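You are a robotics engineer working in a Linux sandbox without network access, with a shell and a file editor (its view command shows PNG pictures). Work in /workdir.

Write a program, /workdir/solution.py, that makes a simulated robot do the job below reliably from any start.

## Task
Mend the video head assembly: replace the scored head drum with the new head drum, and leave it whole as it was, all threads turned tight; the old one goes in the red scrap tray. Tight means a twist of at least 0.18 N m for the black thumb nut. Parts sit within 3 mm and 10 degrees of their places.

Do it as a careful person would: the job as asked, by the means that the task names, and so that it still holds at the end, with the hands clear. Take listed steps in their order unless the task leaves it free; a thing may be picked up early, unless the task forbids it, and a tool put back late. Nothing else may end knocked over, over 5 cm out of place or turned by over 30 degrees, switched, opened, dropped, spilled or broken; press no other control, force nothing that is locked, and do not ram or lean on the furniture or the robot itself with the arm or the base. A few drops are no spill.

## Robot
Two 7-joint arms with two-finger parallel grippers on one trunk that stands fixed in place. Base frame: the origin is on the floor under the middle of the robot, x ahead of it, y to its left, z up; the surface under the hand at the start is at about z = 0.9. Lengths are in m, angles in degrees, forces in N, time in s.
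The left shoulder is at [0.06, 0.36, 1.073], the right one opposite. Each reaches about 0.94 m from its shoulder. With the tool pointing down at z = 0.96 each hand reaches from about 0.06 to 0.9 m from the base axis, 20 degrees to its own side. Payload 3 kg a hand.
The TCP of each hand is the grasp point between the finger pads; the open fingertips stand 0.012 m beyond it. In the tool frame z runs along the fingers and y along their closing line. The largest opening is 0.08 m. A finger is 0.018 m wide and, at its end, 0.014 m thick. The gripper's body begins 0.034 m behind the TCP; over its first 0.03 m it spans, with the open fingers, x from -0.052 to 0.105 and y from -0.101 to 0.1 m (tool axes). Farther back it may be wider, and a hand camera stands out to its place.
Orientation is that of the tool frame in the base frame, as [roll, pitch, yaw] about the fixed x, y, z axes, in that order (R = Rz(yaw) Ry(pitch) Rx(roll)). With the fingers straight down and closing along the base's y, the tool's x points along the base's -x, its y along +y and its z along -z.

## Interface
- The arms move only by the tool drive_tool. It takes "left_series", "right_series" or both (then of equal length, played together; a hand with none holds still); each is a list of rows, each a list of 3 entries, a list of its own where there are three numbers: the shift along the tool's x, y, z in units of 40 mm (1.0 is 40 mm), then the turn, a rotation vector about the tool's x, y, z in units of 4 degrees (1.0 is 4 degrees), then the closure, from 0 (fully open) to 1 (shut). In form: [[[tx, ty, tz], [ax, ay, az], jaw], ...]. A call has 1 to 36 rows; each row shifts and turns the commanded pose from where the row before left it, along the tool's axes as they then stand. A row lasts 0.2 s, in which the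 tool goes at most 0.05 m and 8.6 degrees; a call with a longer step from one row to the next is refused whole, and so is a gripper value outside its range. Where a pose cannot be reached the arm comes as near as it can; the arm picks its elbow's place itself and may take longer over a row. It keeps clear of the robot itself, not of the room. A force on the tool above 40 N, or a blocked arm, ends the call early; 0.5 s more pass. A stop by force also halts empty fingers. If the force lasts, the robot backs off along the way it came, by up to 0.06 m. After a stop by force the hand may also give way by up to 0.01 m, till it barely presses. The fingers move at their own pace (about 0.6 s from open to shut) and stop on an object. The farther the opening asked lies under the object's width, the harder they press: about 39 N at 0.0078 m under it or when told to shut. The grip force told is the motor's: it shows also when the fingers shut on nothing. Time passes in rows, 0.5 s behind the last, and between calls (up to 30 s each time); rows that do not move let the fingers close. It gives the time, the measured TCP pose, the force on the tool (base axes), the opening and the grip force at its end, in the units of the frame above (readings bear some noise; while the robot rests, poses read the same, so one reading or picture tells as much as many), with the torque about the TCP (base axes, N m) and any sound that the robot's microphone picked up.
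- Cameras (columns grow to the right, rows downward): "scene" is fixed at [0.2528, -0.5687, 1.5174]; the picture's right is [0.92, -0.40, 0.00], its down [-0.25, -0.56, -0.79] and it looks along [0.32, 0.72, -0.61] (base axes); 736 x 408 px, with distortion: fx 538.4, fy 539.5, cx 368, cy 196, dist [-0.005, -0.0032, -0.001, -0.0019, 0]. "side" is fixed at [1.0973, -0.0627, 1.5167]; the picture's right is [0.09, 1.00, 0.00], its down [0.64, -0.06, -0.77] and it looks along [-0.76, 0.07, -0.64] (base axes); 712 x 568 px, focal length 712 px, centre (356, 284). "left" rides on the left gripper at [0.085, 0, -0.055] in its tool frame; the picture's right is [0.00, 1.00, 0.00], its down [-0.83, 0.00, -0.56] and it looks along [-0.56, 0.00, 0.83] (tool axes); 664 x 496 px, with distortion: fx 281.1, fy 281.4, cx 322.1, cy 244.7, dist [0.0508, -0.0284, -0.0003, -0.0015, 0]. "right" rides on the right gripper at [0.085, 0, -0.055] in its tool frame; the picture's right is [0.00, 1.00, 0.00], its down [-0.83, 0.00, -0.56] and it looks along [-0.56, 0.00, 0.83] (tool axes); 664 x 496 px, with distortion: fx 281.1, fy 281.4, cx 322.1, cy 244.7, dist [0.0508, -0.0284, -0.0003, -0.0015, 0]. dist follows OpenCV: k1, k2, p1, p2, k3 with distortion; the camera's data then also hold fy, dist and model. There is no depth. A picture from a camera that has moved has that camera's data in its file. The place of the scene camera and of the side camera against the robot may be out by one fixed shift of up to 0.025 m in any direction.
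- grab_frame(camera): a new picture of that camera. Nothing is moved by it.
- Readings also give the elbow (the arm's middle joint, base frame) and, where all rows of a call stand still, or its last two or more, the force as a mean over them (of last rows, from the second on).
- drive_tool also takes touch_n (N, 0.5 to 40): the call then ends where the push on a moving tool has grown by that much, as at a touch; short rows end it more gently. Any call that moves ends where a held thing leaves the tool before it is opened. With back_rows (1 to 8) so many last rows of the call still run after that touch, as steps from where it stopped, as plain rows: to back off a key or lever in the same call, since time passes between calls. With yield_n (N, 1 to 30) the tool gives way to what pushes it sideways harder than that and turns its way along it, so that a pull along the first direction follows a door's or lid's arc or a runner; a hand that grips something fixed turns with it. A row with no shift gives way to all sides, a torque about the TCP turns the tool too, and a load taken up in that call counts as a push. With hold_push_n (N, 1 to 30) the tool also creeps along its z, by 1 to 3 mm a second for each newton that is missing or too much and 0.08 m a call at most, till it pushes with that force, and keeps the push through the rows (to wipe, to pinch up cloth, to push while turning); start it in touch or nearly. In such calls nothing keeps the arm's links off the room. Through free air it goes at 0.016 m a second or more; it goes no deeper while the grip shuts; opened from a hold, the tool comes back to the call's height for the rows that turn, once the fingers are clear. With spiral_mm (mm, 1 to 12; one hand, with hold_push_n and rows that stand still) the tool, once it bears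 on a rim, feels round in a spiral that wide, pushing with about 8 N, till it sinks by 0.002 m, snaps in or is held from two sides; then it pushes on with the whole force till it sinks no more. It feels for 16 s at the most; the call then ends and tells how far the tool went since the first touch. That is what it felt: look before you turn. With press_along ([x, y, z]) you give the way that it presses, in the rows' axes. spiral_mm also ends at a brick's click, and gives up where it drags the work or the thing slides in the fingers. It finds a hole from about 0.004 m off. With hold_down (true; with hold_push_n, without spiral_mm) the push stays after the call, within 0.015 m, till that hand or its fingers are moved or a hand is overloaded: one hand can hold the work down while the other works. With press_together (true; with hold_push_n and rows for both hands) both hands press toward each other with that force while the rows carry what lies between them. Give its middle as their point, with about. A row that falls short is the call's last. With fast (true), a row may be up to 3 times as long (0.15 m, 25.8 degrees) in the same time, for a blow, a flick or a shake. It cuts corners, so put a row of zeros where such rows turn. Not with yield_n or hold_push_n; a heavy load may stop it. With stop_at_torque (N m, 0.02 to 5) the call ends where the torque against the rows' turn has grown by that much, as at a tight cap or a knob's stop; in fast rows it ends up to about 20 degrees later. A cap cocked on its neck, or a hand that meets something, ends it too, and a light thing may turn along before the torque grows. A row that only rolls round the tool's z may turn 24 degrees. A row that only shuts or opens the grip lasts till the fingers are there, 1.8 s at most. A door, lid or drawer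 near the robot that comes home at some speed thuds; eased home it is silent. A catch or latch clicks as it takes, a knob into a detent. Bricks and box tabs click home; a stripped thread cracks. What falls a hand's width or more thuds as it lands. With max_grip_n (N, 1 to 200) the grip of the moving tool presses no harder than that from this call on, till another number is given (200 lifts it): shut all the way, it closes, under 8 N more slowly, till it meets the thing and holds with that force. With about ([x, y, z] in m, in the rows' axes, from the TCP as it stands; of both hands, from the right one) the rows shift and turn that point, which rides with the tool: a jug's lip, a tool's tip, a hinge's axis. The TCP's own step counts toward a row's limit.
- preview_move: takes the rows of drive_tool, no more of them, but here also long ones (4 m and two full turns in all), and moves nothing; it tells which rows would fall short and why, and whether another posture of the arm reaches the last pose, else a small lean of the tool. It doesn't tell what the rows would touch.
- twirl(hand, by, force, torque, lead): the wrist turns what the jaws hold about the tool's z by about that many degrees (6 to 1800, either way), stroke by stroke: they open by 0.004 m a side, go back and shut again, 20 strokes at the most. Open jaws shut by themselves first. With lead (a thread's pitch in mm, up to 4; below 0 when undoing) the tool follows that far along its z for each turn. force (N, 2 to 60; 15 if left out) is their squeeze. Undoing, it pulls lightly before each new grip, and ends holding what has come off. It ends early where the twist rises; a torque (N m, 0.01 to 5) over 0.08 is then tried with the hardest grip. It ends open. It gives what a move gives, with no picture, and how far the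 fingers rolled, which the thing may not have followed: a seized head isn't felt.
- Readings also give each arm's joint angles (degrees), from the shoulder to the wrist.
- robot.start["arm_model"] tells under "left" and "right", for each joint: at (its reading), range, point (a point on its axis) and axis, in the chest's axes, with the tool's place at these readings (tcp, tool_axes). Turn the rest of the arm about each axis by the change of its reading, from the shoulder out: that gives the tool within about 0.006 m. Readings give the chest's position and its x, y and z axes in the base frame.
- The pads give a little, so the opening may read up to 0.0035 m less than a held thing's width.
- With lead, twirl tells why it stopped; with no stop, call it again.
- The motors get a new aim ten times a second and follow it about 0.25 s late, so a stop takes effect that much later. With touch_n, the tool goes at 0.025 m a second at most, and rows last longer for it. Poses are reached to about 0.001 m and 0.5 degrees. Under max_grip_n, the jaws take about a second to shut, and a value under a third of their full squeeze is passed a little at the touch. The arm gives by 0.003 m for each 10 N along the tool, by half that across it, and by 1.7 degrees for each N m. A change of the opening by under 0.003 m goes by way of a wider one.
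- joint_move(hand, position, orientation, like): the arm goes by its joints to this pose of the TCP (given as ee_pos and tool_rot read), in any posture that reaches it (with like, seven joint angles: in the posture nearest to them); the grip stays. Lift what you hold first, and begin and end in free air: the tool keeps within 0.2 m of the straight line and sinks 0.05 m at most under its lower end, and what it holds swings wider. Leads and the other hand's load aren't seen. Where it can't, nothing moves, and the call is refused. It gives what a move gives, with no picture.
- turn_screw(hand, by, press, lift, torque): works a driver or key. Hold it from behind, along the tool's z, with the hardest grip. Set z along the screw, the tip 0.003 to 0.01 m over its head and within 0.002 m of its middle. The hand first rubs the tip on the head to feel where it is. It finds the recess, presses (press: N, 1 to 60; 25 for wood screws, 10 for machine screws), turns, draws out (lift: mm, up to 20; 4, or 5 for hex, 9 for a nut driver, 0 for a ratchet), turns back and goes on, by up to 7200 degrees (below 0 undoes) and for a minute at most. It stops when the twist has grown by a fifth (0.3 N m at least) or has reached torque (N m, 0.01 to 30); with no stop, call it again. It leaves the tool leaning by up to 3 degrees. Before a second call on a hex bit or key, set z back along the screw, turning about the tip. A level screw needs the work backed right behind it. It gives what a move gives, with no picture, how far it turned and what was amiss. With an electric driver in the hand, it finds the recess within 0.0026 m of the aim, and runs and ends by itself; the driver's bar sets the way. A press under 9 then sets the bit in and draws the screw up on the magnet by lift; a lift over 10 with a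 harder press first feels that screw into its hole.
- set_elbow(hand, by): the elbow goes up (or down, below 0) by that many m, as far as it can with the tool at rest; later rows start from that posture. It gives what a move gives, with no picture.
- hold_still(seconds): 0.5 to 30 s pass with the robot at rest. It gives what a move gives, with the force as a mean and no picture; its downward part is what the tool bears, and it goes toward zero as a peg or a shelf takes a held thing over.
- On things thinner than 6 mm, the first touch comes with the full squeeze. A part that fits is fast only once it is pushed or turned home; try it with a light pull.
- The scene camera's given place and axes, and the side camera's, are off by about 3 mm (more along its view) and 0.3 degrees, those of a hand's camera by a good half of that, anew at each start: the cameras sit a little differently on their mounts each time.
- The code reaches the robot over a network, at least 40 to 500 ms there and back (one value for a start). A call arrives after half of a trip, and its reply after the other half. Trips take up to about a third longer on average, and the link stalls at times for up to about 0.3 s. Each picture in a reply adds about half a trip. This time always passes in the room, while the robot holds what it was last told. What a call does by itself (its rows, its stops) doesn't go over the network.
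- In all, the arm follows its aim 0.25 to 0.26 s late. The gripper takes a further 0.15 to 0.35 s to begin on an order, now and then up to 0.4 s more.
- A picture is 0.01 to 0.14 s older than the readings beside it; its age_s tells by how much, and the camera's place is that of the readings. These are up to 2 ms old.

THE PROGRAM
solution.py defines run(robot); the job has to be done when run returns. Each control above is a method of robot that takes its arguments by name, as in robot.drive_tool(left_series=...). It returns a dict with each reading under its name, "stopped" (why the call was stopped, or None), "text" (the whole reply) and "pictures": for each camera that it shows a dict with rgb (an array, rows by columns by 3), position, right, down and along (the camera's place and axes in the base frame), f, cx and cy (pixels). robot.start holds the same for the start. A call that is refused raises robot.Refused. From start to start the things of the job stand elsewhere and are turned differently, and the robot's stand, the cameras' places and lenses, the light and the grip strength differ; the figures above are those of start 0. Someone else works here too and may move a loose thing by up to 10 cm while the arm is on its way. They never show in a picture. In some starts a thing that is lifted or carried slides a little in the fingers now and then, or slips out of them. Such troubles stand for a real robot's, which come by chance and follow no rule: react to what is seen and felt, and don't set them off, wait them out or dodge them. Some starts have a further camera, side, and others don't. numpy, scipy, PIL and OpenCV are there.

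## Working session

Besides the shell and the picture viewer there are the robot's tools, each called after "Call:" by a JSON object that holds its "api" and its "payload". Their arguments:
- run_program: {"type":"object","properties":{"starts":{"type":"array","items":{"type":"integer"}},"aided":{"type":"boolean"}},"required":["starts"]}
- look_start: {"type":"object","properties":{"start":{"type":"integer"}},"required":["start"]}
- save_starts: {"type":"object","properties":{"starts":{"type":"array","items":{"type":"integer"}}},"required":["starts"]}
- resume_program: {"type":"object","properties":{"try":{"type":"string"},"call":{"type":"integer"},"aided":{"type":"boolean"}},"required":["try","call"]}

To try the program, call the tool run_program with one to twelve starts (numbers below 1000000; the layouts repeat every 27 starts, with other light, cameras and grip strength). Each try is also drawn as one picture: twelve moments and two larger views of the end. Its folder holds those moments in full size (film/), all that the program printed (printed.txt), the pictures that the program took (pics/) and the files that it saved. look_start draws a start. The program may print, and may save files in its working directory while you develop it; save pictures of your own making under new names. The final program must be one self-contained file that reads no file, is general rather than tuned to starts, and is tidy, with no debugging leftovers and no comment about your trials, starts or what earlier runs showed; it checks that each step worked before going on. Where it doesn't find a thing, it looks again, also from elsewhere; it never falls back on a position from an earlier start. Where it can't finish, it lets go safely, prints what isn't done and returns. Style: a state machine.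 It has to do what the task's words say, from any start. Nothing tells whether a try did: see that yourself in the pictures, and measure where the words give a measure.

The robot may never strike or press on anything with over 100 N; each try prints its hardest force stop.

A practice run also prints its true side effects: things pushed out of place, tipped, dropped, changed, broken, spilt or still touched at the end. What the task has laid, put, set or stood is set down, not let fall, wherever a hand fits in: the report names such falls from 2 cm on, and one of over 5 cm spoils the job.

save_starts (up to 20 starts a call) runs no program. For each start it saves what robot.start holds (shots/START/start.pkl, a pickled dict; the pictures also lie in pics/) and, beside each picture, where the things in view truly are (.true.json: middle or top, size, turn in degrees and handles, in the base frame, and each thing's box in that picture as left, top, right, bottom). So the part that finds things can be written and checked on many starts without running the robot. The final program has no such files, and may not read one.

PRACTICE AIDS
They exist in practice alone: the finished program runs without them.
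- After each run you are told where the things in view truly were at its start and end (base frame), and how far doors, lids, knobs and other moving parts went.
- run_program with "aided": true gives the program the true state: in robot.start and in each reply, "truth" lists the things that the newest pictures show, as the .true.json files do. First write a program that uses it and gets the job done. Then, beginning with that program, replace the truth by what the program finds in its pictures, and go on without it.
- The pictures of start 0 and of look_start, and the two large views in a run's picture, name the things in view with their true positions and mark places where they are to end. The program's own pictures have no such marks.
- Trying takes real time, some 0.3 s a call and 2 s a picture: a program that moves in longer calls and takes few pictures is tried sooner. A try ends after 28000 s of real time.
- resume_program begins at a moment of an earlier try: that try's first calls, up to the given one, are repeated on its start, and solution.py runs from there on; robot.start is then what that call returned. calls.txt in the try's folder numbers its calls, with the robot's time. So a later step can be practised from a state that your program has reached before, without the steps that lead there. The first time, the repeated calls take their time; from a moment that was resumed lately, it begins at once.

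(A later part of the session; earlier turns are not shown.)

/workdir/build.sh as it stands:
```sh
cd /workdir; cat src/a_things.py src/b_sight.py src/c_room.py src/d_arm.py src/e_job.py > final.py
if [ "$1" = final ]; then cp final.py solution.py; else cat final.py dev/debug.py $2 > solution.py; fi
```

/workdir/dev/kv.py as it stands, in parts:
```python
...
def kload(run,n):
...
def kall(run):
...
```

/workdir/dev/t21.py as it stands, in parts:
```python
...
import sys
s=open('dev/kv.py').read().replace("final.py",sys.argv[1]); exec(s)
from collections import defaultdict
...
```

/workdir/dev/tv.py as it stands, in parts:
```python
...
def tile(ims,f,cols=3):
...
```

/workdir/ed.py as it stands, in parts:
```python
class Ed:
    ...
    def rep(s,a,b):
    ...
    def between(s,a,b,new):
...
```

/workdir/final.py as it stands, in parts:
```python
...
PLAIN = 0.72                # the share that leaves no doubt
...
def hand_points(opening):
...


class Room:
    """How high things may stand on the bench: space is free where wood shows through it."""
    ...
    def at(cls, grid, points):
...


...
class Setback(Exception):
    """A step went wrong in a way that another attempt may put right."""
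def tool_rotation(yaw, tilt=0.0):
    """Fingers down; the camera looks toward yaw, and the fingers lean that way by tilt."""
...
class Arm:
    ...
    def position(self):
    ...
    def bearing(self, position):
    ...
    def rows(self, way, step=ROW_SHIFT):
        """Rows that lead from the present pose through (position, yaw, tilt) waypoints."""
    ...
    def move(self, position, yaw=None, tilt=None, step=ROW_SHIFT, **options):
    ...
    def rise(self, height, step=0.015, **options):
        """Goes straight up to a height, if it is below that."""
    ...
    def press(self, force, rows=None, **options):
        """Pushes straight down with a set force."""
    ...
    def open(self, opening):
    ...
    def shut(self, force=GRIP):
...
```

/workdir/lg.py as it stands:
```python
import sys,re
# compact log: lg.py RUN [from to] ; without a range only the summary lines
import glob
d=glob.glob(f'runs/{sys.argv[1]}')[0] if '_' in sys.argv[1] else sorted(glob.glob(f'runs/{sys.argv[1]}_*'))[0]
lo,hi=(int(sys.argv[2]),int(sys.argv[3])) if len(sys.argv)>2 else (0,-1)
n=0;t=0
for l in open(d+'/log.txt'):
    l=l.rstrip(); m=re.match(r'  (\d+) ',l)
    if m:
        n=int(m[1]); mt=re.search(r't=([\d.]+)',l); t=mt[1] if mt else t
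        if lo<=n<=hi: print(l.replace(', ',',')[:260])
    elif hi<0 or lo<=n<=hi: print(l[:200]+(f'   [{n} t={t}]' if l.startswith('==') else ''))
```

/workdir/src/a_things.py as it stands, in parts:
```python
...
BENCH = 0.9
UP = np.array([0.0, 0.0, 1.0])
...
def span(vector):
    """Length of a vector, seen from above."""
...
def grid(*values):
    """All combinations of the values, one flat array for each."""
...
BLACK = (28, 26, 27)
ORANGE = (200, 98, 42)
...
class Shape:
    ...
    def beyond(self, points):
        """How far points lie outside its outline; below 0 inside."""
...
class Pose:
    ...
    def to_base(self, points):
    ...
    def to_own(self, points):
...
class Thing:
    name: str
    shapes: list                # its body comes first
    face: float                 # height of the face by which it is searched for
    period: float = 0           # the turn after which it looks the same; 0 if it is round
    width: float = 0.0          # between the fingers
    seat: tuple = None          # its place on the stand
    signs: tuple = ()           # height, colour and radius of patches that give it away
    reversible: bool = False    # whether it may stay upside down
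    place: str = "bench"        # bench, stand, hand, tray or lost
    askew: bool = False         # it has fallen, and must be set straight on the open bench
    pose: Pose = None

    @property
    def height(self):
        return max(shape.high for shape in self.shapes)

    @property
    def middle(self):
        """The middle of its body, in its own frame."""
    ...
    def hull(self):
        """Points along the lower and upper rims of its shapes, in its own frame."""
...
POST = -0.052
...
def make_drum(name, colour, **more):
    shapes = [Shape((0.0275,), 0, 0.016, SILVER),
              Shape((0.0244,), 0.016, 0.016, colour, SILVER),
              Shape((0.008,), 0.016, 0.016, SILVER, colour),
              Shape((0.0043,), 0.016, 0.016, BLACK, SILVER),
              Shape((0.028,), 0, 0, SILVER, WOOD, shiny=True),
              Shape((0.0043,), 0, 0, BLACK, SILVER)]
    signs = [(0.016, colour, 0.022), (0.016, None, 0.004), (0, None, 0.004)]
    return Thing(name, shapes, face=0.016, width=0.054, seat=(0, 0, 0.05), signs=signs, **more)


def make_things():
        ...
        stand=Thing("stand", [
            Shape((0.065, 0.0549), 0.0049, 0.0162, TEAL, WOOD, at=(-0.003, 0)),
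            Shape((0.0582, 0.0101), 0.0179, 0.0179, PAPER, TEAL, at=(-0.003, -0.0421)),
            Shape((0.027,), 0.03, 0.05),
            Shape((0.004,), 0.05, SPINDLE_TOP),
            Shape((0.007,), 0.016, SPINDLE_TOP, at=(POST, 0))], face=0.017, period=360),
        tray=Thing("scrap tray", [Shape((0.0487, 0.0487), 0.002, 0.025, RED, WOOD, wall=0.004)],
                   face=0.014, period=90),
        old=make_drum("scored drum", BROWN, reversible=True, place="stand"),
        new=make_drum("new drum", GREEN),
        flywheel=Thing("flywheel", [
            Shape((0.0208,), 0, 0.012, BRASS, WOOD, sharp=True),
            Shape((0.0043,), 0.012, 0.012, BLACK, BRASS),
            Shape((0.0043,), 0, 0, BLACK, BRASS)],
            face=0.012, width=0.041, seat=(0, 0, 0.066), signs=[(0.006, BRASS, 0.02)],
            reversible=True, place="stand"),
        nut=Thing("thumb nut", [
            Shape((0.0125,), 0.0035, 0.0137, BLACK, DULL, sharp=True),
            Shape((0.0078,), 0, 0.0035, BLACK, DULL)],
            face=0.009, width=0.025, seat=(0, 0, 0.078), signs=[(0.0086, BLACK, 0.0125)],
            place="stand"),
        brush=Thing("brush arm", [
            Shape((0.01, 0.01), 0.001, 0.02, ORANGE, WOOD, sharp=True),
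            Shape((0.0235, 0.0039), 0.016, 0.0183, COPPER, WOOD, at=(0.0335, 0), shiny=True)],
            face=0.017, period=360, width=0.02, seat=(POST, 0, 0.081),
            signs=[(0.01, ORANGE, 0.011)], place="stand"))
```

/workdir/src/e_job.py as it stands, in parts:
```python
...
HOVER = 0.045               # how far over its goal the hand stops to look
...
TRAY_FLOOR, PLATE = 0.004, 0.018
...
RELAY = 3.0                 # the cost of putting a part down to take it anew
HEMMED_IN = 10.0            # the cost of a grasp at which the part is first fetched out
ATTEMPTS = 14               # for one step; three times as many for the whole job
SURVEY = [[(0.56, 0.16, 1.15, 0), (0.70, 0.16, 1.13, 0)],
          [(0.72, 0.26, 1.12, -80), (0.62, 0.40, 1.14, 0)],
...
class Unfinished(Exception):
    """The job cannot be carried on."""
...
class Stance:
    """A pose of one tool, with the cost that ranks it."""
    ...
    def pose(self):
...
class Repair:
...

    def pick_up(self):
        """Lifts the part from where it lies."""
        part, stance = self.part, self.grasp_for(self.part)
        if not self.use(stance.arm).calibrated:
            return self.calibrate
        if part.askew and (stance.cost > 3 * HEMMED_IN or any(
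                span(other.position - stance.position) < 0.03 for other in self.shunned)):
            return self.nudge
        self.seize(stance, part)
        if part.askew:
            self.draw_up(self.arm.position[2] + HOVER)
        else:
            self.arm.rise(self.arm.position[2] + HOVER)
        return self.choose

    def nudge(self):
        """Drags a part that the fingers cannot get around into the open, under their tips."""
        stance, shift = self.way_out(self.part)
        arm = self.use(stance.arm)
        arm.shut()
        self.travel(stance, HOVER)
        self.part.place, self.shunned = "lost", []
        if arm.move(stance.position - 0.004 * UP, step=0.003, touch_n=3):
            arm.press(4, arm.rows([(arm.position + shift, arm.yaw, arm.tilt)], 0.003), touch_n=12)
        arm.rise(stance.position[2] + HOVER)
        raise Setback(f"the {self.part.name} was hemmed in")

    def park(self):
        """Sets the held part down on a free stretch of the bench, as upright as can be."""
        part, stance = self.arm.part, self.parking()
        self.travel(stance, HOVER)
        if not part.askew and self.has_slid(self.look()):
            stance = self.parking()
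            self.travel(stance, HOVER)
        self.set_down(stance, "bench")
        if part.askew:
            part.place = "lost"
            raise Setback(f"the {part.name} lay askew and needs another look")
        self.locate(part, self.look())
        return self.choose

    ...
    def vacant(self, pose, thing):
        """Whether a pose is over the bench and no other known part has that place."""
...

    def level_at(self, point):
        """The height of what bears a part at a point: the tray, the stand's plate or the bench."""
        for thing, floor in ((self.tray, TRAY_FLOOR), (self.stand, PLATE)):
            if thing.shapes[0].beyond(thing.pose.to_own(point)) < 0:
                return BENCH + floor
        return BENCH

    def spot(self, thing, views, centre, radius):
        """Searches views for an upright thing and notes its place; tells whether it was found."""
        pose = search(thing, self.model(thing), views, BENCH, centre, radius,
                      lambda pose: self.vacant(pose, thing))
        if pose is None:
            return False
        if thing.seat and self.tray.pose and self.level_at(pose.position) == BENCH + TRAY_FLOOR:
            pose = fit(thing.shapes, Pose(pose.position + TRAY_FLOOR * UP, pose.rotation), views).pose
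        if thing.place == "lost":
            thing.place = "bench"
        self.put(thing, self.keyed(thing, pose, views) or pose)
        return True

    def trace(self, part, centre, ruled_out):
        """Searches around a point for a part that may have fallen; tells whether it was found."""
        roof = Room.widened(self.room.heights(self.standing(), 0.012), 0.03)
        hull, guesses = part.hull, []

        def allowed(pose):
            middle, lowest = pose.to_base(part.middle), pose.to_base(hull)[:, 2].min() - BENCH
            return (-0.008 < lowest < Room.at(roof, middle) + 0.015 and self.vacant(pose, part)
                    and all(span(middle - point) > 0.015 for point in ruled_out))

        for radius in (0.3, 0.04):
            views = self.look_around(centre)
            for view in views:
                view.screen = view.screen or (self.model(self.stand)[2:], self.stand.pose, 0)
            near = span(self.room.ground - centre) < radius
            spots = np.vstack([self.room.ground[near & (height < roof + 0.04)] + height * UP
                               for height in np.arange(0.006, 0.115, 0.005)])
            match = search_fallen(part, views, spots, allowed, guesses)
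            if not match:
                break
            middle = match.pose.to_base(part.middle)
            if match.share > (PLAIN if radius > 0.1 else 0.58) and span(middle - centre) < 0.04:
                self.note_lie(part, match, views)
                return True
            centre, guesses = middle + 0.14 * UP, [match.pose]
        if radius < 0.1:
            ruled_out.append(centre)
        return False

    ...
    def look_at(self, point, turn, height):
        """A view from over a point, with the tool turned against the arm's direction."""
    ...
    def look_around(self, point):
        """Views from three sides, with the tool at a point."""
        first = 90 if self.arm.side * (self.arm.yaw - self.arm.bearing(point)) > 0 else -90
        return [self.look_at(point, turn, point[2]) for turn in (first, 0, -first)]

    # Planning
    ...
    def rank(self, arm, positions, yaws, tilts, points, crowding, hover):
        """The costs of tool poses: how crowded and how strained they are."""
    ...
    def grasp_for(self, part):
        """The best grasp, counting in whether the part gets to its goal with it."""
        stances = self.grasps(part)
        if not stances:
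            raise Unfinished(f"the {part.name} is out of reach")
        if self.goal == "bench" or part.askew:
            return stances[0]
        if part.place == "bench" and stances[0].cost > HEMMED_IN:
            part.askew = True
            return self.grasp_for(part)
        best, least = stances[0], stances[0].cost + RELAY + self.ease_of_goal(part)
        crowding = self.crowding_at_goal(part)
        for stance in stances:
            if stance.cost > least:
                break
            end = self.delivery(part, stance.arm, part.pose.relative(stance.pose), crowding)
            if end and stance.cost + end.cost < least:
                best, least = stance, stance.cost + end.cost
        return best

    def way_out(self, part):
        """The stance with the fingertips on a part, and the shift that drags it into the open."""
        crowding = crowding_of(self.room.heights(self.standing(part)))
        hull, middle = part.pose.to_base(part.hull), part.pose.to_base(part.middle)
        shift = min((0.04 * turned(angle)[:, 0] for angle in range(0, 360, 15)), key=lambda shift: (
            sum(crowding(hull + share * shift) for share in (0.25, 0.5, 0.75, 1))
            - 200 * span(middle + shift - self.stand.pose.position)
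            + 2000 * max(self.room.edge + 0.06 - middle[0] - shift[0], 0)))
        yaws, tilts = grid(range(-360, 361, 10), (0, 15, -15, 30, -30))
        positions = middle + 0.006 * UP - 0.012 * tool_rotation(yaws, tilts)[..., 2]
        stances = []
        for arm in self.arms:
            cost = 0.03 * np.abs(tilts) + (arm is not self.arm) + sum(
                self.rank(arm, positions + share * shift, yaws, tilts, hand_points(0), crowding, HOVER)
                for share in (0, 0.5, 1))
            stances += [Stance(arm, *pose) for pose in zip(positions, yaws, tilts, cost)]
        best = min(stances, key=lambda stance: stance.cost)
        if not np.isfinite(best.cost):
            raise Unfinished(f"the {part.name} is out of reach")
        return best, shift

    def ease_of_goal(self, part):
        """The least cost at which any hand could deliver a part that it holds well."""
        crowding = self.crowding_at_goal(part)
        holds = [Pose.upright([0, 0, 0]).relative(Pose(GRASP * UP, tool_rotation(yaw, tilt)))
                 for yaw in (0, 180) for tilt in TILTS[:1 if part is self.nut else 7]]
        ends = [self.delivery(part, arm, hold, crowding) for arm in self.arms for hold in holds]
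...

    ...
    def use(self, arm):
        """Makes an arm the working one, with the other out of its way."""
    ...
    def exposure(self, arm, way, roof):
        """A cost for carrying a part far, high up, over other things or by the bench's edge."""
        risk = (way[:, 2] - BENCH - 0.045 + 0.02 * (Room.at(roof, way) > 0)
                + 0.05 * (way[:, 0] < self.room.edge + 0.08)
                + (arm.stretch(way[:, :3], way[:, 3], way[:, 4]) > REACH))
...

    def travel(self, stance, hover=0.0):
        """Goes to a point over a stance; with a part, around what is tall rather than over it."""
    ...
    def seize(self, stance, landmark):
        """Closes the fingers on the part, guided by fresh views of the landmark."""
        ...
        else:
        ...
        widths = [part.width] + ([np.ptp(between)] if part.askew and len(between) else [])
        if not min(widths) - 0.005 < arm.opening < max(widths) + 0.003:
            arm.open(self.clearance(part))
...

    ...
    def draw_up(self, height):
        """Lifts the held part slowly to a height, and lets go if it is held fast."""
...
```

```bash
cd /workdir; python3 lg.py 033_start27 41 60 | cut -c1-200; echo; python3 rec.py 033_start49 395 480 | cut -c1-170; python3 rec.py 033_start54;  python3 rec.py 033_start56 200 999; python3 rec.py 033_start42 120 999
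```

```text
  41 look right
  FALLEN 0.84/217 err=[ 0.1 -0.3  4.1] yaw=-5.0 lean=161.9/90
  TRACE True brush arm bench askew=True err=[ 0.1 -0.3  4.1] yaw=-5.0 lean=161.9/90 at=[-33.5  25.1  31.6]
== pick_up brush arm   [41 t=92.6]
  GRASP right [650.7  -2.  938. ] yaw=173 tilt=25 cost=12.84
  42 t=102.3 drive right=1 p=[0.6373,0.0008,1.0705] r=[-179.9,0.1,-58.2] F=[0.5,-0.1,-0.4] w=0.0383
  43 t=104.8 drive right=9 p=[0.6505,-0.0021,1.0246] r=[-180.0,24.9,-6.9] F=[-0.4,0.0,0.2] w=0.0383
  44 t=106.0 drive right=3 p=[0.6509,-0.0015,0.9839] r=[179.8,24.9,-7.0] F=[-0.8,-0.5,0.0] w=0.0383
  45 t=106.8 drive right=1 p=[0.6494,-0.0019,0.9734] r=[-179.9,25.1,-7.3] F=[-0.1,0.7,0.8] w=0.0383
  46 t=109.0 drive right=8 touch=5 p=[0.6515,-0.0033,0.9379] r=[-179.9,25.2,-6.8] F=[-0.2,-0.6,0.2] w=0.0383
  47 t=109.8 drive right=1 p=[0.6503,-0.0017,0.9368] r=[179.7,24.8,-7.4] F=[0.0,-0.1,-0.9] w=0.0383
  48 t=110.7 drive right=1 p=[0.6508,-0.0018,0.938] r=[-179.9,25.2,-6.7] F=[0.3,-0.1,-0.5] w=0.0383
  49 t=112.9 drive right=1 max_g=30 p=[0.6544,-0.0019,0.9394] r=[-179.4,24.8,-6.8] F=[9.1,4.9,0.6] w=0.0003
  50 t=115.9 drive right=12 touch=15 p=[0.6515,-0.0017,0.9836] r=[179.5,25.0,-7.1] F=[0.6,0.1,-0.8] w=0.0002
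== park brush arm   [50 t=115.9]
  SPOT right [715.9 -79.7 955. ] yaw=113 tilt=-43 cost=0.96
  51 t=117.4 drive right=2 p=[0.6512,-0.0019,1.0257] r=[-179.7,25.0,-6.8] F=[0.2,0.6,-0.6] w=0.0002
  52 t=120.8 drive right=13 p=[0.7159,-0.0793,1.0011] r=[-180.0,-43.3,-66.9] F=[-0.5,0.1,0.7] w=0.0002
  53 t=123.0 drive right=8 touch=4 p=[0.7161,-0.0799,0.9616] r=[179.9,-43.3,-66.7] F=[-0.4,-0.2,-0.4] w=0.0002
  54 t=125.2 drive right=8 touch=3 p=[0.7157,-0.0793,0.9472] r=[179.9,-43.3,-66.7] F=[-0.5,0.6,-0.5] w=0.0002
  55 t=126.7 drive right=4 p=[0.7164,-0.0791,0.9999] r=[179.9,-43.2,-66.7] F=[0.2,0.6,0.3] w=0.0002
  !! park: Setback the brush arm does not come to rest there
== park brush arm   [55 t=126.7]
  SPOT right [ 540.2 -159.7  955. ] yaw=53 tilt=-43 cost=1.29
  56 t=128.0 drive right=1 p=[0.7163,-0.0804,1.0018] r=[179.9,-43.3,-66.7] F=[-0.8,-0.2,0.2] w=0.0002
  57 t=131.2 drive right=13 p=[0.5401,-0.159,0.9984] r=[-180.0,-42.7,-126.8] F=[0.3,-0.7,-0.3] w=0.0002
  58 t=133.5 drive right=8 touch=4 p=[0.5403,-0.1595,0.9632] r=[179.9,-42.8,-126.7] F=[0.2,0.8,-0.5] w=0.0002
  59 t=135.9 drive right=9 touch=3 p=[0.5406,-0.1597,0.9458] r=[179.9,-42.8,-126.7] F=[-0.1,0.4,0.3] w=0.0002
  60 t=137.3 drive right=4 p=[0.541,-0.1599,1.0001] r=[179.9,-42.7,-126.7] F=[-0.8,-0.1,0.5] w=0.0002
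  !! park: Setback the brush arm does not come to rest there
== park brush arm   [60 t=137.3]
  SPOT right [651.8 112.3 955. ] yaw=128 tilt=-43 cost=1.77

398  GRASP right [641.9 100.9 916.3] yaw=98 tilt=-20 cost=5.70
398  NUDGE right [640.9 93. 926.9] yaw=120 tilt=-30 cost=1.82
398  NUDGE shift [-20. 34.6 0. ]
404  !! nudge: brush was hemmed in
412  TRACE brush bench askew=False err=[-0.3 -1.1 0. ] yaw=-0.4 lean=0.0/0 at=[-80.4 -18.5 10.5]
412  GRASP left [640.4 103. 916.9] yaw=-76 tilt=25 cost=3.73
412  GRASP left [640.4 103. 916.9] yaw=-76 tilt=25 cost=3.73
418  !! pick_up: left hand met something on its way down
426  TRACE brush bench askew=False err=[-0.2 -0.4 0. ] yaw=0.0 lean=0.0/0 at=[-80.4 -17.5 10.5]
426  GRASP right [642.7 102.1 916.3] yaw=99 tilt=-20 cost=7.68
426  GRASP right [642.7 102.1 916.3] yaw=99 tilt=-20 cost=7.68
428  NUDGE right [641.7 94.2 926.9] yaw=120 tilt=-30 cost=1.72
428  NUDGE shift [-20. 34.6 0. ]
435  !! nudge: brush was hemmed in
443  TRACE brush bench askew=False err=[-0. -0.1 0. ] yaw=-0.8 lean=0.0/0 at=[-80.8 -17.3 10.5]
443  GRASP left [641. 103.5 916.9] yaw=-75 tilt=25 cost=3.73
443  GRASP left [641. 103.5 916.9] yaw=-75 tilt=25 cost=3.73
449  !! pick_up: left hand met something on its way down
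464  TRACE brush bench askew=False err=[-0.1 -0.6 0. ] yaw=-0.8 lean=0.0/0 at=[-81.1 -15.7 10.5]
464  GRASP right [646.3 102.2 915.5] yaw=90 tilt=-15 cost=7.99
464  GRASP right [646.3 102.2 915.5] yaw=90 tilt=-15 cost=7.99
466  NUDGE right [643.4 95.2 926.9] yaw=120 tilt=-30 cost=1.68
466  NUDGE shift [-20. 34.6 0. ]
473  !! nudge: brush was hemmed in
50  !! park: Setback INJECTED drop of the nut
63  TRACE nut bench askew=err=[ 4.4 -2.3 -13.5] yaw=3.6 lean=91.9/89 at=[-32.1 8.3 17.4]
63  !! grasp_for: Unfinished the nut is out of reach
63  !! pick_up: Unfinished the nut is out of reach
216  TRACE new drum bench askew=err=[-130. 99.5 -5.1] yaw=-130.2 lean=86.6/90 at=[ -7.5 -40.3 22.9]
216  GRASP right [643.9 -44.4 935.8] yaw=167 tilt=5 cost=3.82
224  !! pick_up: fingers did not close on the new drum
238  TRACE False new drum lost askew=err=[-130. 99.5 -5.1] yaw=-130.2 lean=86.6/90 at=[ -7.5 -40.3 22.9]
250  TRACE new drum bench askew=err=[-127.7 119.3 -5.3] yaw=-129.3 lean=76.3/90 at=[-26.8 -45.3 22.7]
250  GRASP right [648.8 -24.2 935.3] yaw=159 tilt=5 cost=2.55
257  !! pick_up: fingers did not close on the new drum
270  TRACE False new drum lost askew=err=[-127.7 119.3 -5.3] yaw=-129.3 lean=76.3/90 at=[-26.8 -45.3 22.7]
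282  TRACE False new drum lost askew=err=[-127.7 119.3 -5.3] yaw=-129.3 lean=76.3/90 at=[-26.8 -45.3 22.7]
294  TRACE new drum bench askew=err=[111.4 374.1 -11.8] yaw=-96.5 lean=40.0/90 at=[-350.3 86.6 16.2]
294  GRASP left [878.9 228. 920. ] yaw=-180 tilt=-35 cost=4.94
302  !! pick_up: fingers did not close on the new drum
316  TRACE new drum bench askew=err=[114.6 321.6 -3.6] yaw=-115.2 lean=67.4/90 at=[-302.5 108.5 24.4]
316  GRASP left [882.2 175.7 928.2] yaw=-180 tilt=-35 cost=28.00
328  !! pick_up: fingers did not close on the new drum
342  TRACE False new drum lost askew=err=[114.6 321.6 -3.6] yaw=-115.2 lean=67.4/90 at=[-302.5 108.5 24.4]
354  TRACE new drum bench askew=err=[116.3 365.6 19.6] yaw=-102.7 lean=75.2/90 at=[-344.2 94.3 47.6]
354  GRASP left [883.9 220.2 951.4] yaw=-182 tilt=-35 cost=6.60
362  !! pick_up: fingers did not close on the new drum
376  TRACE False new drum lost askew=err=[116.3 365.6 19.6] yaw=-102.7 lean=75.2/90 at=[-344.2 94.3 47.6]
388  TRACE False new drum lost askew=err=[116.3 365.6 19.6] yaw=-102.7 lean=75.2/90 at=[-344.2 94.3 47.6]
400  TRACE new drum bench askew=err=[158.6 701.2 19.8] yaw=-118.3 lean=69.2/90 at=[-672.6 13.4 47.8]
400  GRASP left [931.5 545.7 951.8] yaw=-136 tilt=-40 cost=614.66
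400  !! way_out: Unfinished the new drum is out of reach
400  !! nudge: Unfinished the new drum is out of reach
128  TRACE False flywheel lost askew=False err=[-14. 37.1 73. ] yaw=-99.1 lean=0.1/90 at=[-79.7 -0.8 112. ]
134  TRACE False flywheel lost askew=False err=[-14. 37.1 73. ] yaw=-99.1 lean=0.1/90 at=[-79.7 -0.8 112. ]
140  TRACE False flywheel lost askew=False err=[-14. 37.1 73. ] yaw=-99.1 lean=0.1/90 at=[-79.7 -0.8 112. ]
152  TRACE flywheel bench askew=err=[-0. -1.3 0.1] yaw=-178.0 lean=88.8/90 at=[-39.2 5. 39.1]
152  GRASP left [753.2 89.3 940.4] yaw=76 tilt=-55 cost=10.67
165  !! pick_up: flywheel does not come off
173  TRACE False flywheel lost askew=err=[469.1 76.8 930.1] yaw=-169.2 lean=88.2/90 at=[-38.2 4.9 51.1]
186  TRACE False flywheel lost askew=err=[469.1 76.8 930.1] yaw=-169.2 lean=88.2/90 at=[-38.2 4.9 51.1]
192  TRACE False flywheel lost askew=err=[469.1 76.8 930.1] yaw=-169.2 lean=88.2/90 at=[-38.2 4.9 51.1]
204  TRACE False flywheel lost askew=err=[469.1 76.8 930.1] yaw=-169.2 lean=88.2/90 at=[-38.2 4.9 51.1]
210  TRACE False flywheel lost askew=err=[469.1 76.8 930.1] yaw=-169.2 lean=88.2/90 at=[-38.2 4.9 51.1]
210  !! find: Unfinished the flywheel is not to be found
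```

```bash
cd /workdir; python3 - <<'EOF'
import re,glob,numpy as np,collections
R=collections.defaultdict(list)
for f in sorted(glob.glob('runs/025_*/log.txt')+glob.glob('runs/033_*/log.txt')):
    last=None;n=0
    for l in open(f):
        m=re.match(r'  (\d+) ',l)
        if m: n=int(m[1])
        m=re.match(r'  FALLEN (\S+)/(\d+) err=\[(.*?)\]',l)
        if m: last=(float(m[1]),int(m[2]),np.linalg.norm([float(x) for x in m[3].split()]))
        m=re.match(r'  TRACE True (\w+)',l)
        if m and last: R[m[1],last[2]<8].append(f"{last[0]:.2f}"+("" if last[2]<8 else f"({f[5:8]}_{f[14:-8]}:{n})"))
for k in sorted(R): print(k,' '.join(sorted(R[k])))
EOF
cat dev/t31.py
```

```text
('brush', np.False_) 0.59(033_55:328) 0.59(033_55:408) 0.60(033_55:154) 0.60(033_55:348) 0.60(033_55:368) 0.60(033_55:388) 0.62(025_51:37) 0.62(033_55:242) 0.62(033_55:288) 0.62(033_55:308) 0.63(033_55:100) 0.63(033_55:262) 0.65(033_55:211) 0.66(033_55:67)
('brush', np.True_) 0.72 0.73 0.73 0.74 0.74 0.74 0.74 0.74 0.74 0.75 0.76 0.77 0.78 0.83 0.84 0.85 0.86 0.88 0.88 0.90 0.90 0.91 0.91 0.91 0.92 0.92 0.92 0.92 0.92 0.93 0.93 0.93 0.93 0.93 0.93 0.94 0.94 0.94 0.94 0.94 0.94 0.94 0.94 0.95 0.95 0.95 0.95 0.95 0.95 0.95 0.95 0.95 0.95 0.95 0.96 0.96 0.97 0.97 0.97 0.97 0.97 0.98 0.98 0.98 0.98 0.98 0.99 1.00
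('flywheel', np.True_) 0.60 0.63 0.64 0.64 0.65 0.65 0.66 0.67 0.68 0.68 0.69 0.70 0.71 0.71 0.71 0.71 0.71 0.73 0.74 0.74 0.74 0.74 0.76 0.78 0.78 0.81 0.81 0.82 0.82 0.82 0.82 0.83 0.83 0.83 0.83 0.83 0.84 0.84 0.84 0.84 0.84 0.86 0.87 0.89 0.89 0.91 0.93 0.97
('new', np.False_) 0.59(033_56:354) 0.64(033_56:216) 0.66(033_56:316) 0.66(033_56:400) 0.70(033_56:250) 0.76(033_56:294)
('new', np.True_) 0.99 1.00 1.00 1.00 1.00 1.00 1.00 1.00 1.00 1.00 1.00 1.00
('scored', np.True_) 0.94 0.96 0.97 0.98 0.99 0.99 0.99 1.00 1.00 1.00
('thumb', np.False_) 0.61(033_54:63) 0.86(025_27:117) 0.96(025_49:154)
('thumb', np.True_) 0.65 0.76 0.84 0.88 0.89 0.91 0.91 0.92 0.92 0.94 0.95 0.96 0.97 0.97 0.97 0.97 0.97 0.97 0.98 0.98 0.98 0.98 0.98 0.99 0.99 0.99 0.99 1.00 1.00 1.00 1.00 1.00 1.00 1.00
# replay one search: t31.py RUN KEY N1 N2 N3
exec(open('dev/t30.py').read().split("if __name__")[0])
run,key=sys.argv[1:3]; ns=list(map(int,sys.argv[3:])); j,v=job_at(run,ns[-1]); p=getattr(j,key); p.place='lost'; j.steps=[(p,'bench')]
vs=[kload(run,n) for n in ns]; x=next(filter(None,(true_of(v,key) for v in vs))); print(x['centre'],x['tilt'],j.room.edge)
for v in vs: v.screen=(j.model(j.stand)[2:],j.stand.pose,0)
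c=np.array(x['centre']); T=Pose(c+0.007*UP,np.diag([1.,-1,-1]))
m=fit(p.shapes,T,vs,LOOSE,reaches=(12,7,4,2)); print('from truth',m.share,m.shown,m.pose.position,m.pose.lean)
for v in vs: m=fit(p.shapes,T,[v]); print('  one',round(m.share,2),m.shown)
roof = Room.widened(j.room.heights(j.standing()), 0.03) + 0.04
near = span(j.room.ground - vs[0].tool.position) < 0.3
spots = np.vstack([j.room.ground[near & (h < roof)] + h * UP for h in np.arange(0.006, 0.115, 0.005)])
for s in patches(vs,spots,BLACK,0.0125): print(s*1000,np.linalg.norm(s-c)*1000)
tile([np.uint8(255*likeness(v,BLACK))[...,None].repeat(3,2) for v in vs],'v/a.png',3)
m=fit(p.shapes,T,vs,LOOSE,reaches=(12,7,4,2)); print('lowest',(m.pose.to_base(p.hull)[:,2].min()-BENCH)*1000, 'middle err',(m.pose.to_base(p.middle)-T.to_base(p.middle))*1000)
for tol in (0.004,0.008):
    m=search_fallen(p,vs,spots,lambda pose:pose.to_base(p.hull)[:,2].min()>BENCH-tol and j.vacant(pose,p)); print(tol,m and (round(m.share,2),(m.pose.to_base(p.middle)-c)*1000,m.pose.lean))
```

```bash
cd /workdir; python3 - <<'EOF'
exec(open('dev/kv.py').read())
ims=[]
for run,n in (('033_start49',410),('033_start49',412),('033_start56',214),('033_start56',216),('033_start54',61),('033_start54',63)):
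    ks=kall(run); n=min(ks,key=lambda k:abs(k-n))
    ims.append(cv2.putText(cv2.resize(kload(run,n).picture['rgb'][...,::-1],None,fx=.75,fy=.75,interpolation=cv2.INTER_AREA),f'{run[-2:]} {n}',(5,18),0,0.6,(0,255,255),2))
tile(ims,'v/a.png',2)
EOF
```

```text
(no output)
```

View /workdir/v/a.png

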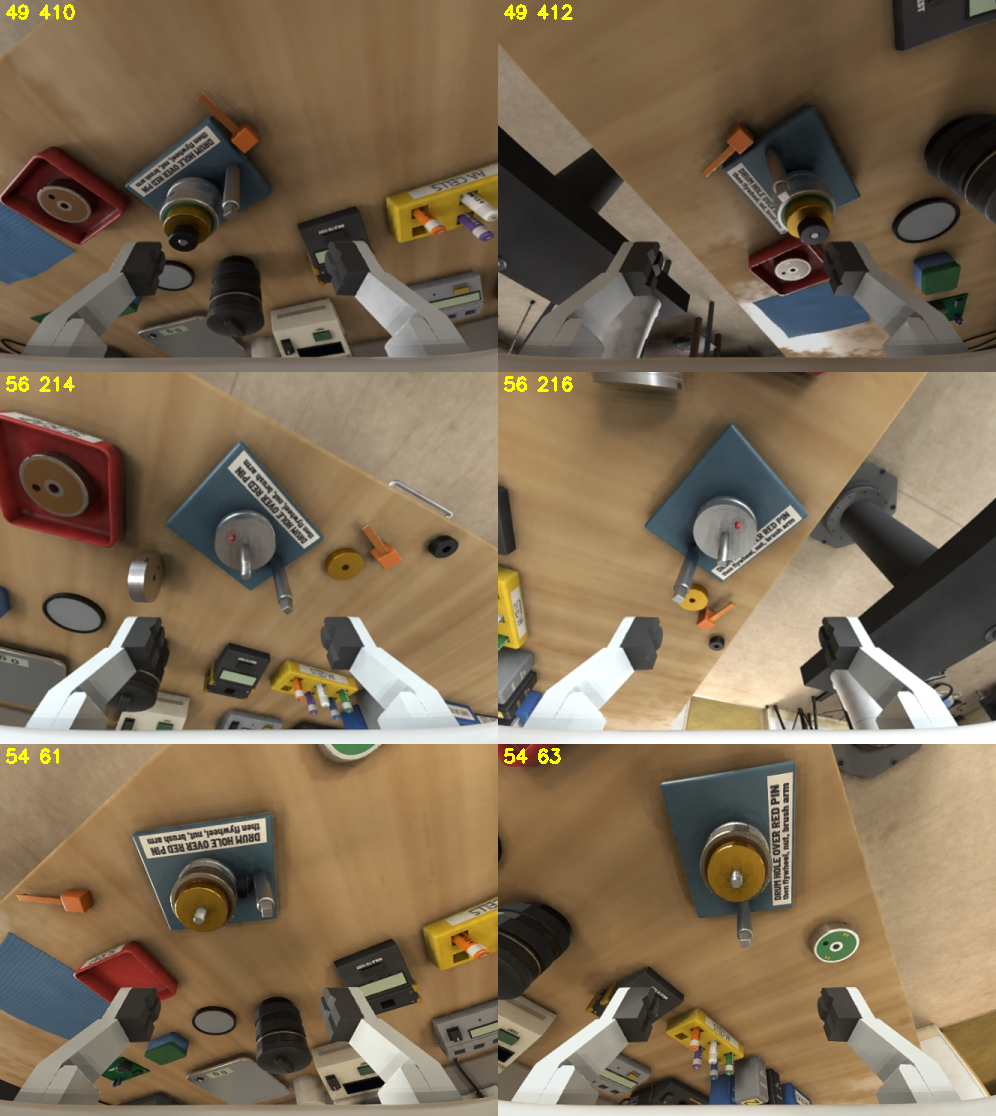

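```bash
cd /workdir; python3 lg.py 033_start49 366 419 | grep -v -e ' look ' -e FALLEN | cut -c1-150 | grep -v -e '1\.0[56][0-9]*\]' | head -60; grep -n "brush" runs/033_start49/log.txt | grep -e TRACE -e LOC | head -5 | cut -c1-150
```

```text
  366 t=1041.8 drive left_=1 max_g=30 p=[0.6274,0.1088,0.917] r=[-179.8,25.0,100.1] F=[0.8,0.5,0.1] w=0.0
  367 t=1043.2 drive left_=1 p=[0.6274,0.1088,0.9169] r=[-179.8,25.0,100.1] F=[-0.7,0.1,0.1] w=0.0379
  368 t=1044.5 drive left_=4 p=[0.6281,0.1086,0.9628] r=[-179.9,25.0,100.1] F=[0.3,0.2,-0.6] w=0.0379
  !! pick_up: Setback the fingers did not close on the brush arm
== find brush arm   [368 t=1044.5]
  369 t=1046.4 drive left_=1 p=[0.6281,0.1086,0.9628] r=[-179.9,25.0,100.1] F=[-0.5,-0.6,-0.5] w=0.0798
  370 t=1047.6 drive left_=2 p=[0.6265,0.1089,1.0179] r=[179.9,25.0,100.1] F=[0.0,0.5,0.2] w=0.0798
  TRACE True brush arm bench askew=False err=[ 0.1 -1.2  0. ] yaw=0.5 lean=0.0/0 at=[-77.6 -21.2  10.5]
== pick_up brush arm   [376 t=1056.3]
  GRASP left [640.   99.8 916.9] yaw=-82 tilt=25 cost=4.26
  GRASP left [640.   99.8 916.9] yaw=-82 tilt=25 cost=4.26
  378 t=1076.7 drive left_=20 p=[0.6408,0.1,1.0229] r=[179.9,25.1,97.5] F=[0.0,0.1,0.3] w=0.0378
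  379 t=1078.1 drive left_=4 p=[0.6394,0.0991,0.9608] r=[180.0,25.1,97.6] F=[-0.7,-1.0,0.1] w=0.0378
  380 t=1079.0 drive left_=1 p=[0.6405,0.0997,0.9524] r=[180.0,25.1,97.6] F=[0.0,0.1,0.0] w=0.0378
  381 t=1081.2 drive left_=8 touch=5 p=[0.6397,0.101,0.9242] r=[180.0,25.2,97.5] F=[-0.1,-0.3,-0.2] w=0.0378 stopped in row 8 (left hand): the force o
  382 t=1082.4 drive left_=3 p=[0.6394,0.0999,0.9625] r=[-179.9,24.7,97.6] F=[0.3,-0.1,1.1] w=0.0378
  !! pick_up: Setback the left hand met something on its way down
== find brush arm   [382 t=1082.4]
  383 t=1084.1 drive left_=1 p=[0.6393,0.1001,0.9623] r=[179.9,24.6,97.5] F=[0.1,-0.6,-0.1] w=0.08
  384 t=1085.1 drive left_=2 p=[0.6389,0.1004,1.0213] r=[-180.0,24.5,97.6] F=[-0.1,0.1,0.3] w=0.08
  TRACE True brush arm bench askew=False err=[-0.1 -0.5  0. ] yaw=0.5 lean=0.0/0 at=[-79.6 -18.8  10.5]
== pick_up brush arm   [390 t=1093.7]
  GRASP right [641.9 100.9 916.3] yaw=98 tilt=-20 cost=6.65
  GRASP right [641.9 100.9 916.3] yaw=98 tilt=-20 cost=6.65
  391 t=1108.8 drive left_=1 p=[0.6425,0.0854,1.0701] r=[180.0,0.0,-115.3] F=[-0.7,-0.5,0.1] w=0.08
  392 t=1111.8 drive left_=12 p=[0.4211,0.4814,1.0935] r=[180.0,0.0,179.8] F=[1.0,0.5,-0.5] w=0.08
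  393 t=1120.3 drive right=36 p=[0.6776,0.0123,1.0466] r=[-179.8,0.2,121.4] F=[-0.1,-0.2,0.7] w=0.08
  395 t=1123.7 drive right=12 p=[0.6779,0.0136,1.043] r=[179.9,0.3,-148.9] F=[-0.4,0.1,0.5] w=0.08
  397 t=1127.4 drive right=13 p=[0.6782,0.0136,1.0457] r=[180.0,0.0,-59.1] F=[0.3,-0.1,0.9] w=0.08
  LOC stand 0.82/727 err=[-1.6 -2.   0. ] yaw=0.4 lean=0.0/0
  CAL 0.87 [ 0.4  1.4 -0.9] err=[-0.9 -0.5  0. ] yaw=0.3 lean=0.0/0 edge=0.488
== pick_up brush arm   [398 t=1127.4]
  GRASP right [641.9 100.9 916.3] yaw=98 tilt=-20 cost=5.70
== nudge brush arm   [398 t=1127.4]
  NUDGE right [640.9  93.  926.9] yaw=120 tilt=-30 cost=1.82
  NUDGE shift [-20.   34.6   0. ]
  399 t=1133.6 drive right=1 max_g=30 p=[0.6782,0.0137,1.0458] r=[-180.0,0.0,-59.2] F=[0.1,-0.4,-1.4] w=0.0
  400 t=1135.6 drive right=6 p=[0.6405,0.093,1.0253] r=[179.7,-29.9,-59.6] F=[-0.5,0.7,-0.3] w=0.0
  401 t=1137.5 drive right=3 p=[0.6408,0.0935,0.9708] r=[-179.7,-29.9,-59.8] F=[0.1,-0.4,0.2] w=0.0
  402 t=1140.8 drive right=16 touch=3 p=[0.6408,0.0941,0.9351] r=[179.9,-29.9,-60.0] F=[-0.3,-0.5,0.8] w=0.0 stopped in row 14 (right hand): the force
  403 t=1144.2 drive right=14 hold_=4 touch=12 press=[-0.4984877397538302,-0.001513019486222289,0.8668954285766836] p=[0.6208,0.1284,0.9178] r=[179.9,
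  404 t=1145.6 drive right=4 p=[0.6207,0.1281,0.972] r=[179.9,-29.9,-60.0] F=[0.0,-0.1,-0.6] w=0.0
  !! nudge: Setback the brush arm was hemmed in
== find brush arm   [404 t=1145.6]
  405 t=1147.0 drive right=4 p=[0.6188,0.1285,1.0701] r=[179.9,-29.8,-60.0] F=[0.8,-0.6,-0.6] w=0.0
  406 t=1151.0 drive right=17 p=[0.4235,-0.4792,1.0886] r=[179.6,0.4,-180.0] F=[-0.2,0.5,0.0] w=0.0
  TRACE True brush arm bench askew=False err=[-0.3 -1.1  0. ] yaw=-0.4 lean=0.0/0 at=[-80.4 -18.5  10.5]
== pick_up brush arm   [412 t=1163.9]
  GRASP left [640.4 103.  916.9] yaw=-76 tilt=25 cost=3.73
  GRASP left [640.4 103.  916.9] yaw=-76 tilt=25 cost=3.73
  414 t=1180.7 drive left_=7 p=[0.6406,0.1036,1.0204] r=[-179.9,24.9,103.7] F=[0.5,-1.1,0.0] w=0.0381
  415 t=1181.9 drive left_=3 p=[0.6399,0.1023,0.9621] r=[-179.9,24.8,103.4] F=[-0.2,0.0,-0.6] w=0.0381
  416 t=1182.7 drive left_=1 p=[0.6398,0.1035,0.9513] r=[-180.0,25.3,103.4] F=[-0.5,0.0,-0.1] w=0.0381
  417 t=1184.7 drive left_=7 touch=5 p=[0.6417,0.1024,0.9249] r=[-180.0,25.3,103.9] F=[0.3,-0.1,1.4] w=0.0381 stopped in row 7 (left hand): the force 
  418 t=1185.9 drive left_=3 p=[0.6411,0.1032,0.9615] r=[-180.0,25.2,103.9] F=[0.4,-0.2,-0.7] w=0.0381
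  !! pick_up: Setback the left hand met something on its way down
== find brush arm   [418 t=1185.9]
  419 t=1188.0 drive left_=1 p=[0.6413,0.1032,0.9617] r=[179.9,25.3,103.9] F=[0.6,0.9,-0.6] w=0.0804
49:  TRACE True brush arm bench askew=False err=[-0.2 -0.3  0. ] yaw=-0.7 lean=0.0/0 at=[-88.8 -31.3  10.5]
523:  TRACE True brush arm bench askew=False err=[ 0.1 -1.2  0. ] yaw=0.5 lean=0.0/0 at=[-77.6 -21.2  10.5]
544:  TRACE True brush arm bench askew=False err=[-0.1 -0.5  0. ] yaw=0.5 lean=0.0/0 at=[-79.6 -18.8  10.5]
580:  TRACE True brush arm bench askew=False err=[-0.3 -1.1  0. ] yaw=-0.4 lean=0.0/0 at=[-80.4 -18.5  10.5]
601:  TRACE True brush arm bench askew=False err=[-0.2 -0.4  0. ] yaw=0.0 lean=0.0/0 at=[-80.4 -17.5  10.5]
```

```bash
cd /workdir; python3 - <<'EOF'
from ed import Ed
with Ed('src/a_things.py') as e:
    e.rep('''    reversible: bool = False    # whether it may stay upside down
''','''    proof: float = 0.0          # the share of its outline that must show once it has fallen
    reversible: bool = False    # whether it may stay upside down
''')
    e.rep('''    return Thing(name, shapes, face=0.016, width=0.054, seat=(0, 0, 0.05), signs=signs, **more)''',
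'''    return Thing(name, shapes, face=0.016, width=0.054, seat=(0, 0, 0.05), signs=signs,
                 proof=0.83, **more)''')
    e.rep('''            reversible=True, place="stand"),
        nut=''','''            proof=0.58, reversible=True, place="stand"),
        nut=''')
    e.rep('''signs=[(0.0086, BLACK, 0.0125)],
            place="stand"),''','''signs=[(0.0086, BLACK, 0.0125)],
            proof=0.64, place="stand"),''')
    e.rep('''signs=[(0.01, ORANGE, 0.011)], place="stand"))''','''signs=[(0.01, ORANGE, 0.011)], proof=0.69, place="stand"))''')
with Ed('src/e_job.py') as e:
    e.rep('''HEMMED_IN = 10.0            # the cost of a grasp at which the part is first fetched out
''','''HEMMED_IN = 10.0            # the cost of a grasp at which the part is first fetched out
BLOCKED = 60.0              # the cost at which the hand would surely run into something
''')
    e.between('''    def pick_up(self):''','''    def park(self):''','''    def pick_up(self):
        """Lifts the part from where it lies, or has it dragged out if it is hemmed in."""
        part, stance = self.part, self.grasp_for(self.part)
        if not self.use(stance.arm).calibrated:
            return self.calibrate
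        if not part.askew and stance.cost > HEMMED_IN:
            if self.setbacks % 3 < 2 and self.way_out(part)[0].cost < HEMMED_IN:
                return self.nudge
            part.askew = True
            return self.pick_up
        if part.askew and (stance.cost > 3 * HEMMED_IN or any(
                span(other.position - stance.position) < 0.03 for other in self.shunned)):
            if self.way_out(part)[0].cost < BLOCKED:
                return self.nudge
        if stance.cost > BLOCKED:
            part.place = "lost"
            raise Setback(f"the fingers cannot get at the {part.name}")
        self.seize(stance, part)
        if part.askew:
            self.draw_up(self.arm.position[2] + HOVER)
        else:
            self.arm.rise(self.arm.position[2] + HOVER)
        return self.choose

    def nudge(self):
        """Drags a part that the fingers cannot get around into the open, under their tips."""
        stance, shift = self.way_out(self.part)
        arm = self.use(stance.arm)
        arm.shut()
        self.travel(stance, HOVER)
        self.part.place, self.shunned = "lost", []
        if arm.move(stance.position - 0.006 * UP, step=0.003, touch_n=3):
            arm.press(4, arm.rows([(arm.position + shift, arm.yaw, arm.tilt)], 0.003), touch_n=12)
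        arm.rise(stance.position[2] + HOVER)
        raise Setback(f"the {self.part.name} was hemmed in")

''')
    e.between('''    def level_at(self, point):''','''    def spot(self''','''    def level_at(self, points, inset=0.0):
        """The height of what bears a part at points: the tray, the stand's plate or the bench."""
        tray, plate = (thing.shapes[0].beyond(thing.pose.to_own(points)) < -inset
                       for thing in (self.tray, self.stand))
        return BENCH + TRAY_FLOOR * tray + PLATE * plate

''')
    e.rep('''            middle, lowest = pose.to_base(part.middle), pose.to_base(hull)[:, 2].min() - BENCH
            return (-0.008 < lowest < Room.at(roof, middle) + 0.015 and self.vacant(pose, part)
                    and all(span(middle - point) > 0.015 for point in ruled_out))
''','''            middle, points = pose.to_base(part.middle), pose.to_base(hull)
            return (np.all(points[:, 2] > self.level_at(points, 0.006) - 0.008)
                    and points[:, 2].min() < BENCH + Room.at(roof, middle) + 0.015
                    and all(span(middle - point) > 0.015 for point in ruled_out)
                    and self.vacant(pose, part))
''')
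    e.rep('''            if match.share > (PLAIN if radius > 0.1 else 0.58) and span(middle - centre) < 0.04:
''','''            if (match.share > max(part.proof, PLAIN * (radius > 0.1))
                    and span(middle - centre) < 0.04):
''')
    e.rep('''        """Views from three sides, with the tool at a point."""
        first = 90 if self.arm.side * (self.arm.yaw - self.arm.bearing(point)) > 0 else -90
        return [self.look_at(point, turn, point[2]) for turn in (first, 0, -first)]
''','''        """Views from three sides, with the tool at a point; from others after a setback."""
        turns = np.array([-90, 0, 90]) - (45, 0, 0, 80)[self.setbacks % 4] * (self.setbacks > 0)
        if self.arm.side * (self.arm.yaw - self.arm.bearing(point)) > turns[1]:
            turns = turns[::-1]
        return [self.look_at(point, turn, point[2]) for turn in turns]
''')
    e.rep('''        if not stances:
            raise Unfinished(f"the {part.name} is out of reach")
        if self.goal == "bench" or part.askew:
            return stances[0]
        if part.place == "bench" and stances[0].cost > HEMMED_IN:
            part.askew = True
            return self.grasp_for(part)
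''','''        if not stances:
            part.place = "lost"
            raise Setback(f"the {part.name} is out of reach")
        hemmed_in = part.place == "bench" and stances[0].cost > HEMMED_IN
        if self.goal == "bench" or part.askew or hemmed_in:
            return stances[0]
''')
    e.between('''        yaws, tilts = grid(range(-360, 361, 10), (0, 15, -15, 30, -30))''','''    def ease_of_goal''','''        yaws, tilts, x, y = grid(range(-360, 361, 15), (0, 15, -15, 30, -30, -45),
                                 (0, -0.008, 0.008), (0, -0.011, 0.011))
        tools, contacts = tool_rotation(yaws, tilts), np.c_[x, y, np.full(len(x), 0.012)]
        lowest = (tilts == 0) | (x * tools[:, 2, 0] < 0)
        yaws, tilts, tools, contacts = (each[lowest] for each in (yaws, tilts, tools, contacts))
        top = hull[span(hull - middle) < 0.8 * part.width, 2].max() - 0.002
        positions = np.r_[middle[:2], top] - np.einsum("nij,nj->ni", tools, contacts)
        stances = []
        for arm in self.arms:
            cost = 0.08 * np.abs(tilts) + 40 * span(contacts) + (arm is not self.arm)
            for share in (0, 0.5, 1):
                cost += self.rank(arm, positions + share * shift, yaws, tilts, hand_points(0),
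                                  crowding, HOVER)
            stances += [Stance(arm, *pose) for pose in zip(positions, yaws, tilts, cost)]
        return min(stances, key=lambda stance: stance.cost), shift

''')
    e.rep('''        """A cost for carrying a part far, high up, over other things or by the bench's edge."""
        risk = (way[:, 2] - BENCH - 0.045 + 0.02 * (Room.at(roof, way) > 0)
''','''        """A cost for carrying a part far, high up, over other things, by the bench's edge or
        over the gap between post and spindle, where no finger could follow it."""
        gap = self.stand.pose.to_base([0.75 * POST, 0, 0])
        risk = (way[:, 2] - BENCH - 0.045 + 0.02 * (Room.at(roof, way) > 0)
                + 0.1 * (span(way[:, :3] - gap) < 0.04)
''')
    e.rep('''        if not min(widths) - 0.005 < arm.opening < max(widths) + 0.003:''','''        if not max(min(widths) - 0.005, 0.008) < arm.opening < max(widths) + 0.003:''')
EOF
sh build.sh debug dev/x_drop2.py; cat dev/t30.py dev/t32.py
```

```text
# plan for a part in the state of a logged look: t30.py RUN N KEY GOAL [askew]
exec(open('dev/t28.py').read().split("def one(c)")[0])
def job_at(run,n):
    v=kload(run,n); f=Fake(); f.start=v.r; j=Repair(f)
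    for k,t in v.T.items():
        o=getattr(j,k); o.place,o.pose=t.place,t.pose
    for m in kall(run):
        if m<=n and (m<25 or m>n-60 or m%3==0): j.room.carve(kload(run,m))
    for t in (j.stand,j.tray): j.room.forget(t)
    j.room.find_edge(j.stand.pose.position); j.arm=[a for a in j.arms if a.name==v.hand][0]
    return j,v
if __name__=='__main__':
    run,n,key,goal=sys.argv[1:5]; j,v=job_at(run,int(n)); p=getattr(j,key); p.place='bench'; p.askew=len(sys.argv)>5; j.steps=[(p,goal)]
    for r in range(3):
        g=j.grasp_for(p); a=j.arm=g.arm; setpose(a,g); a.readings[a.name+'_gripper_width']=p.width; j.note_hold(p)
        print(key,'askew',p.askew,a.name,g.position*1000,f'yaw={g.yaw:.0f} part yaw={p.pose.yaw:.0f} lean={p.pose.lean:.0f} tilt={g.tilt} c={g.cost:.1f}')
        if not p.askew and j.delivery(p,a,a.hold): print('delivers'); break
        s=j.parking(); q=s.pose.carrying(a.hold); a.part=None
        print('   park',s.position*1000,f'yaw={s.yaw:.0f} tilt={s.tilt:.0f} c={s.cost:.1f} lean={q.lean:.0f}')
        if q.lean>30: break
        p.pose=Pose.upright([*q.position[:2],BENCH],q.yaw); p.askew=False; p.place='bench'
exec(open('dev/t30.py').read().split("if __name__")[0])
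for run,n,key in (('025_start39',160,'flywheel'),('025_start42',135,'flywheel'),('025_start47',100,'flywheel'),('025_start50',44,'brush'),('022_start27',363,'brush'),('022_start38',395,'nut')):
    n=max(m for m in kall(run) if m<=n); j,v=job_at(run,n); p=getattr(j,key); p.place='bench'; p.askew=True; j.steps=[(p,'bench')]
    t0=time.time(); g=j.grasp_for(p); mid=p.pose.to_base(p.middle); t1=time.time()-t0
    s,sh=j.way_out(p); S=j.stand.pose
    print(run,key,'at',S.to_own(mid)*1000,f'lean={p.pose.lean:.0f} | grasp {g.arm.name} off={(g.position-mid)@S.rotation*1000} yaw={wrap(g.yaw-S.yaw):.0f} tilt={g.tilt} c={g.cost:.1f} t={t1:.0f}',f'| nudge {sh@S.rotation*1000} yaw={wrap(s.yaw-S.yaw):.0f} tilt={s.tilt} c={s.cost:.1f} t={time.time()-t0-t1:.0f}')
```

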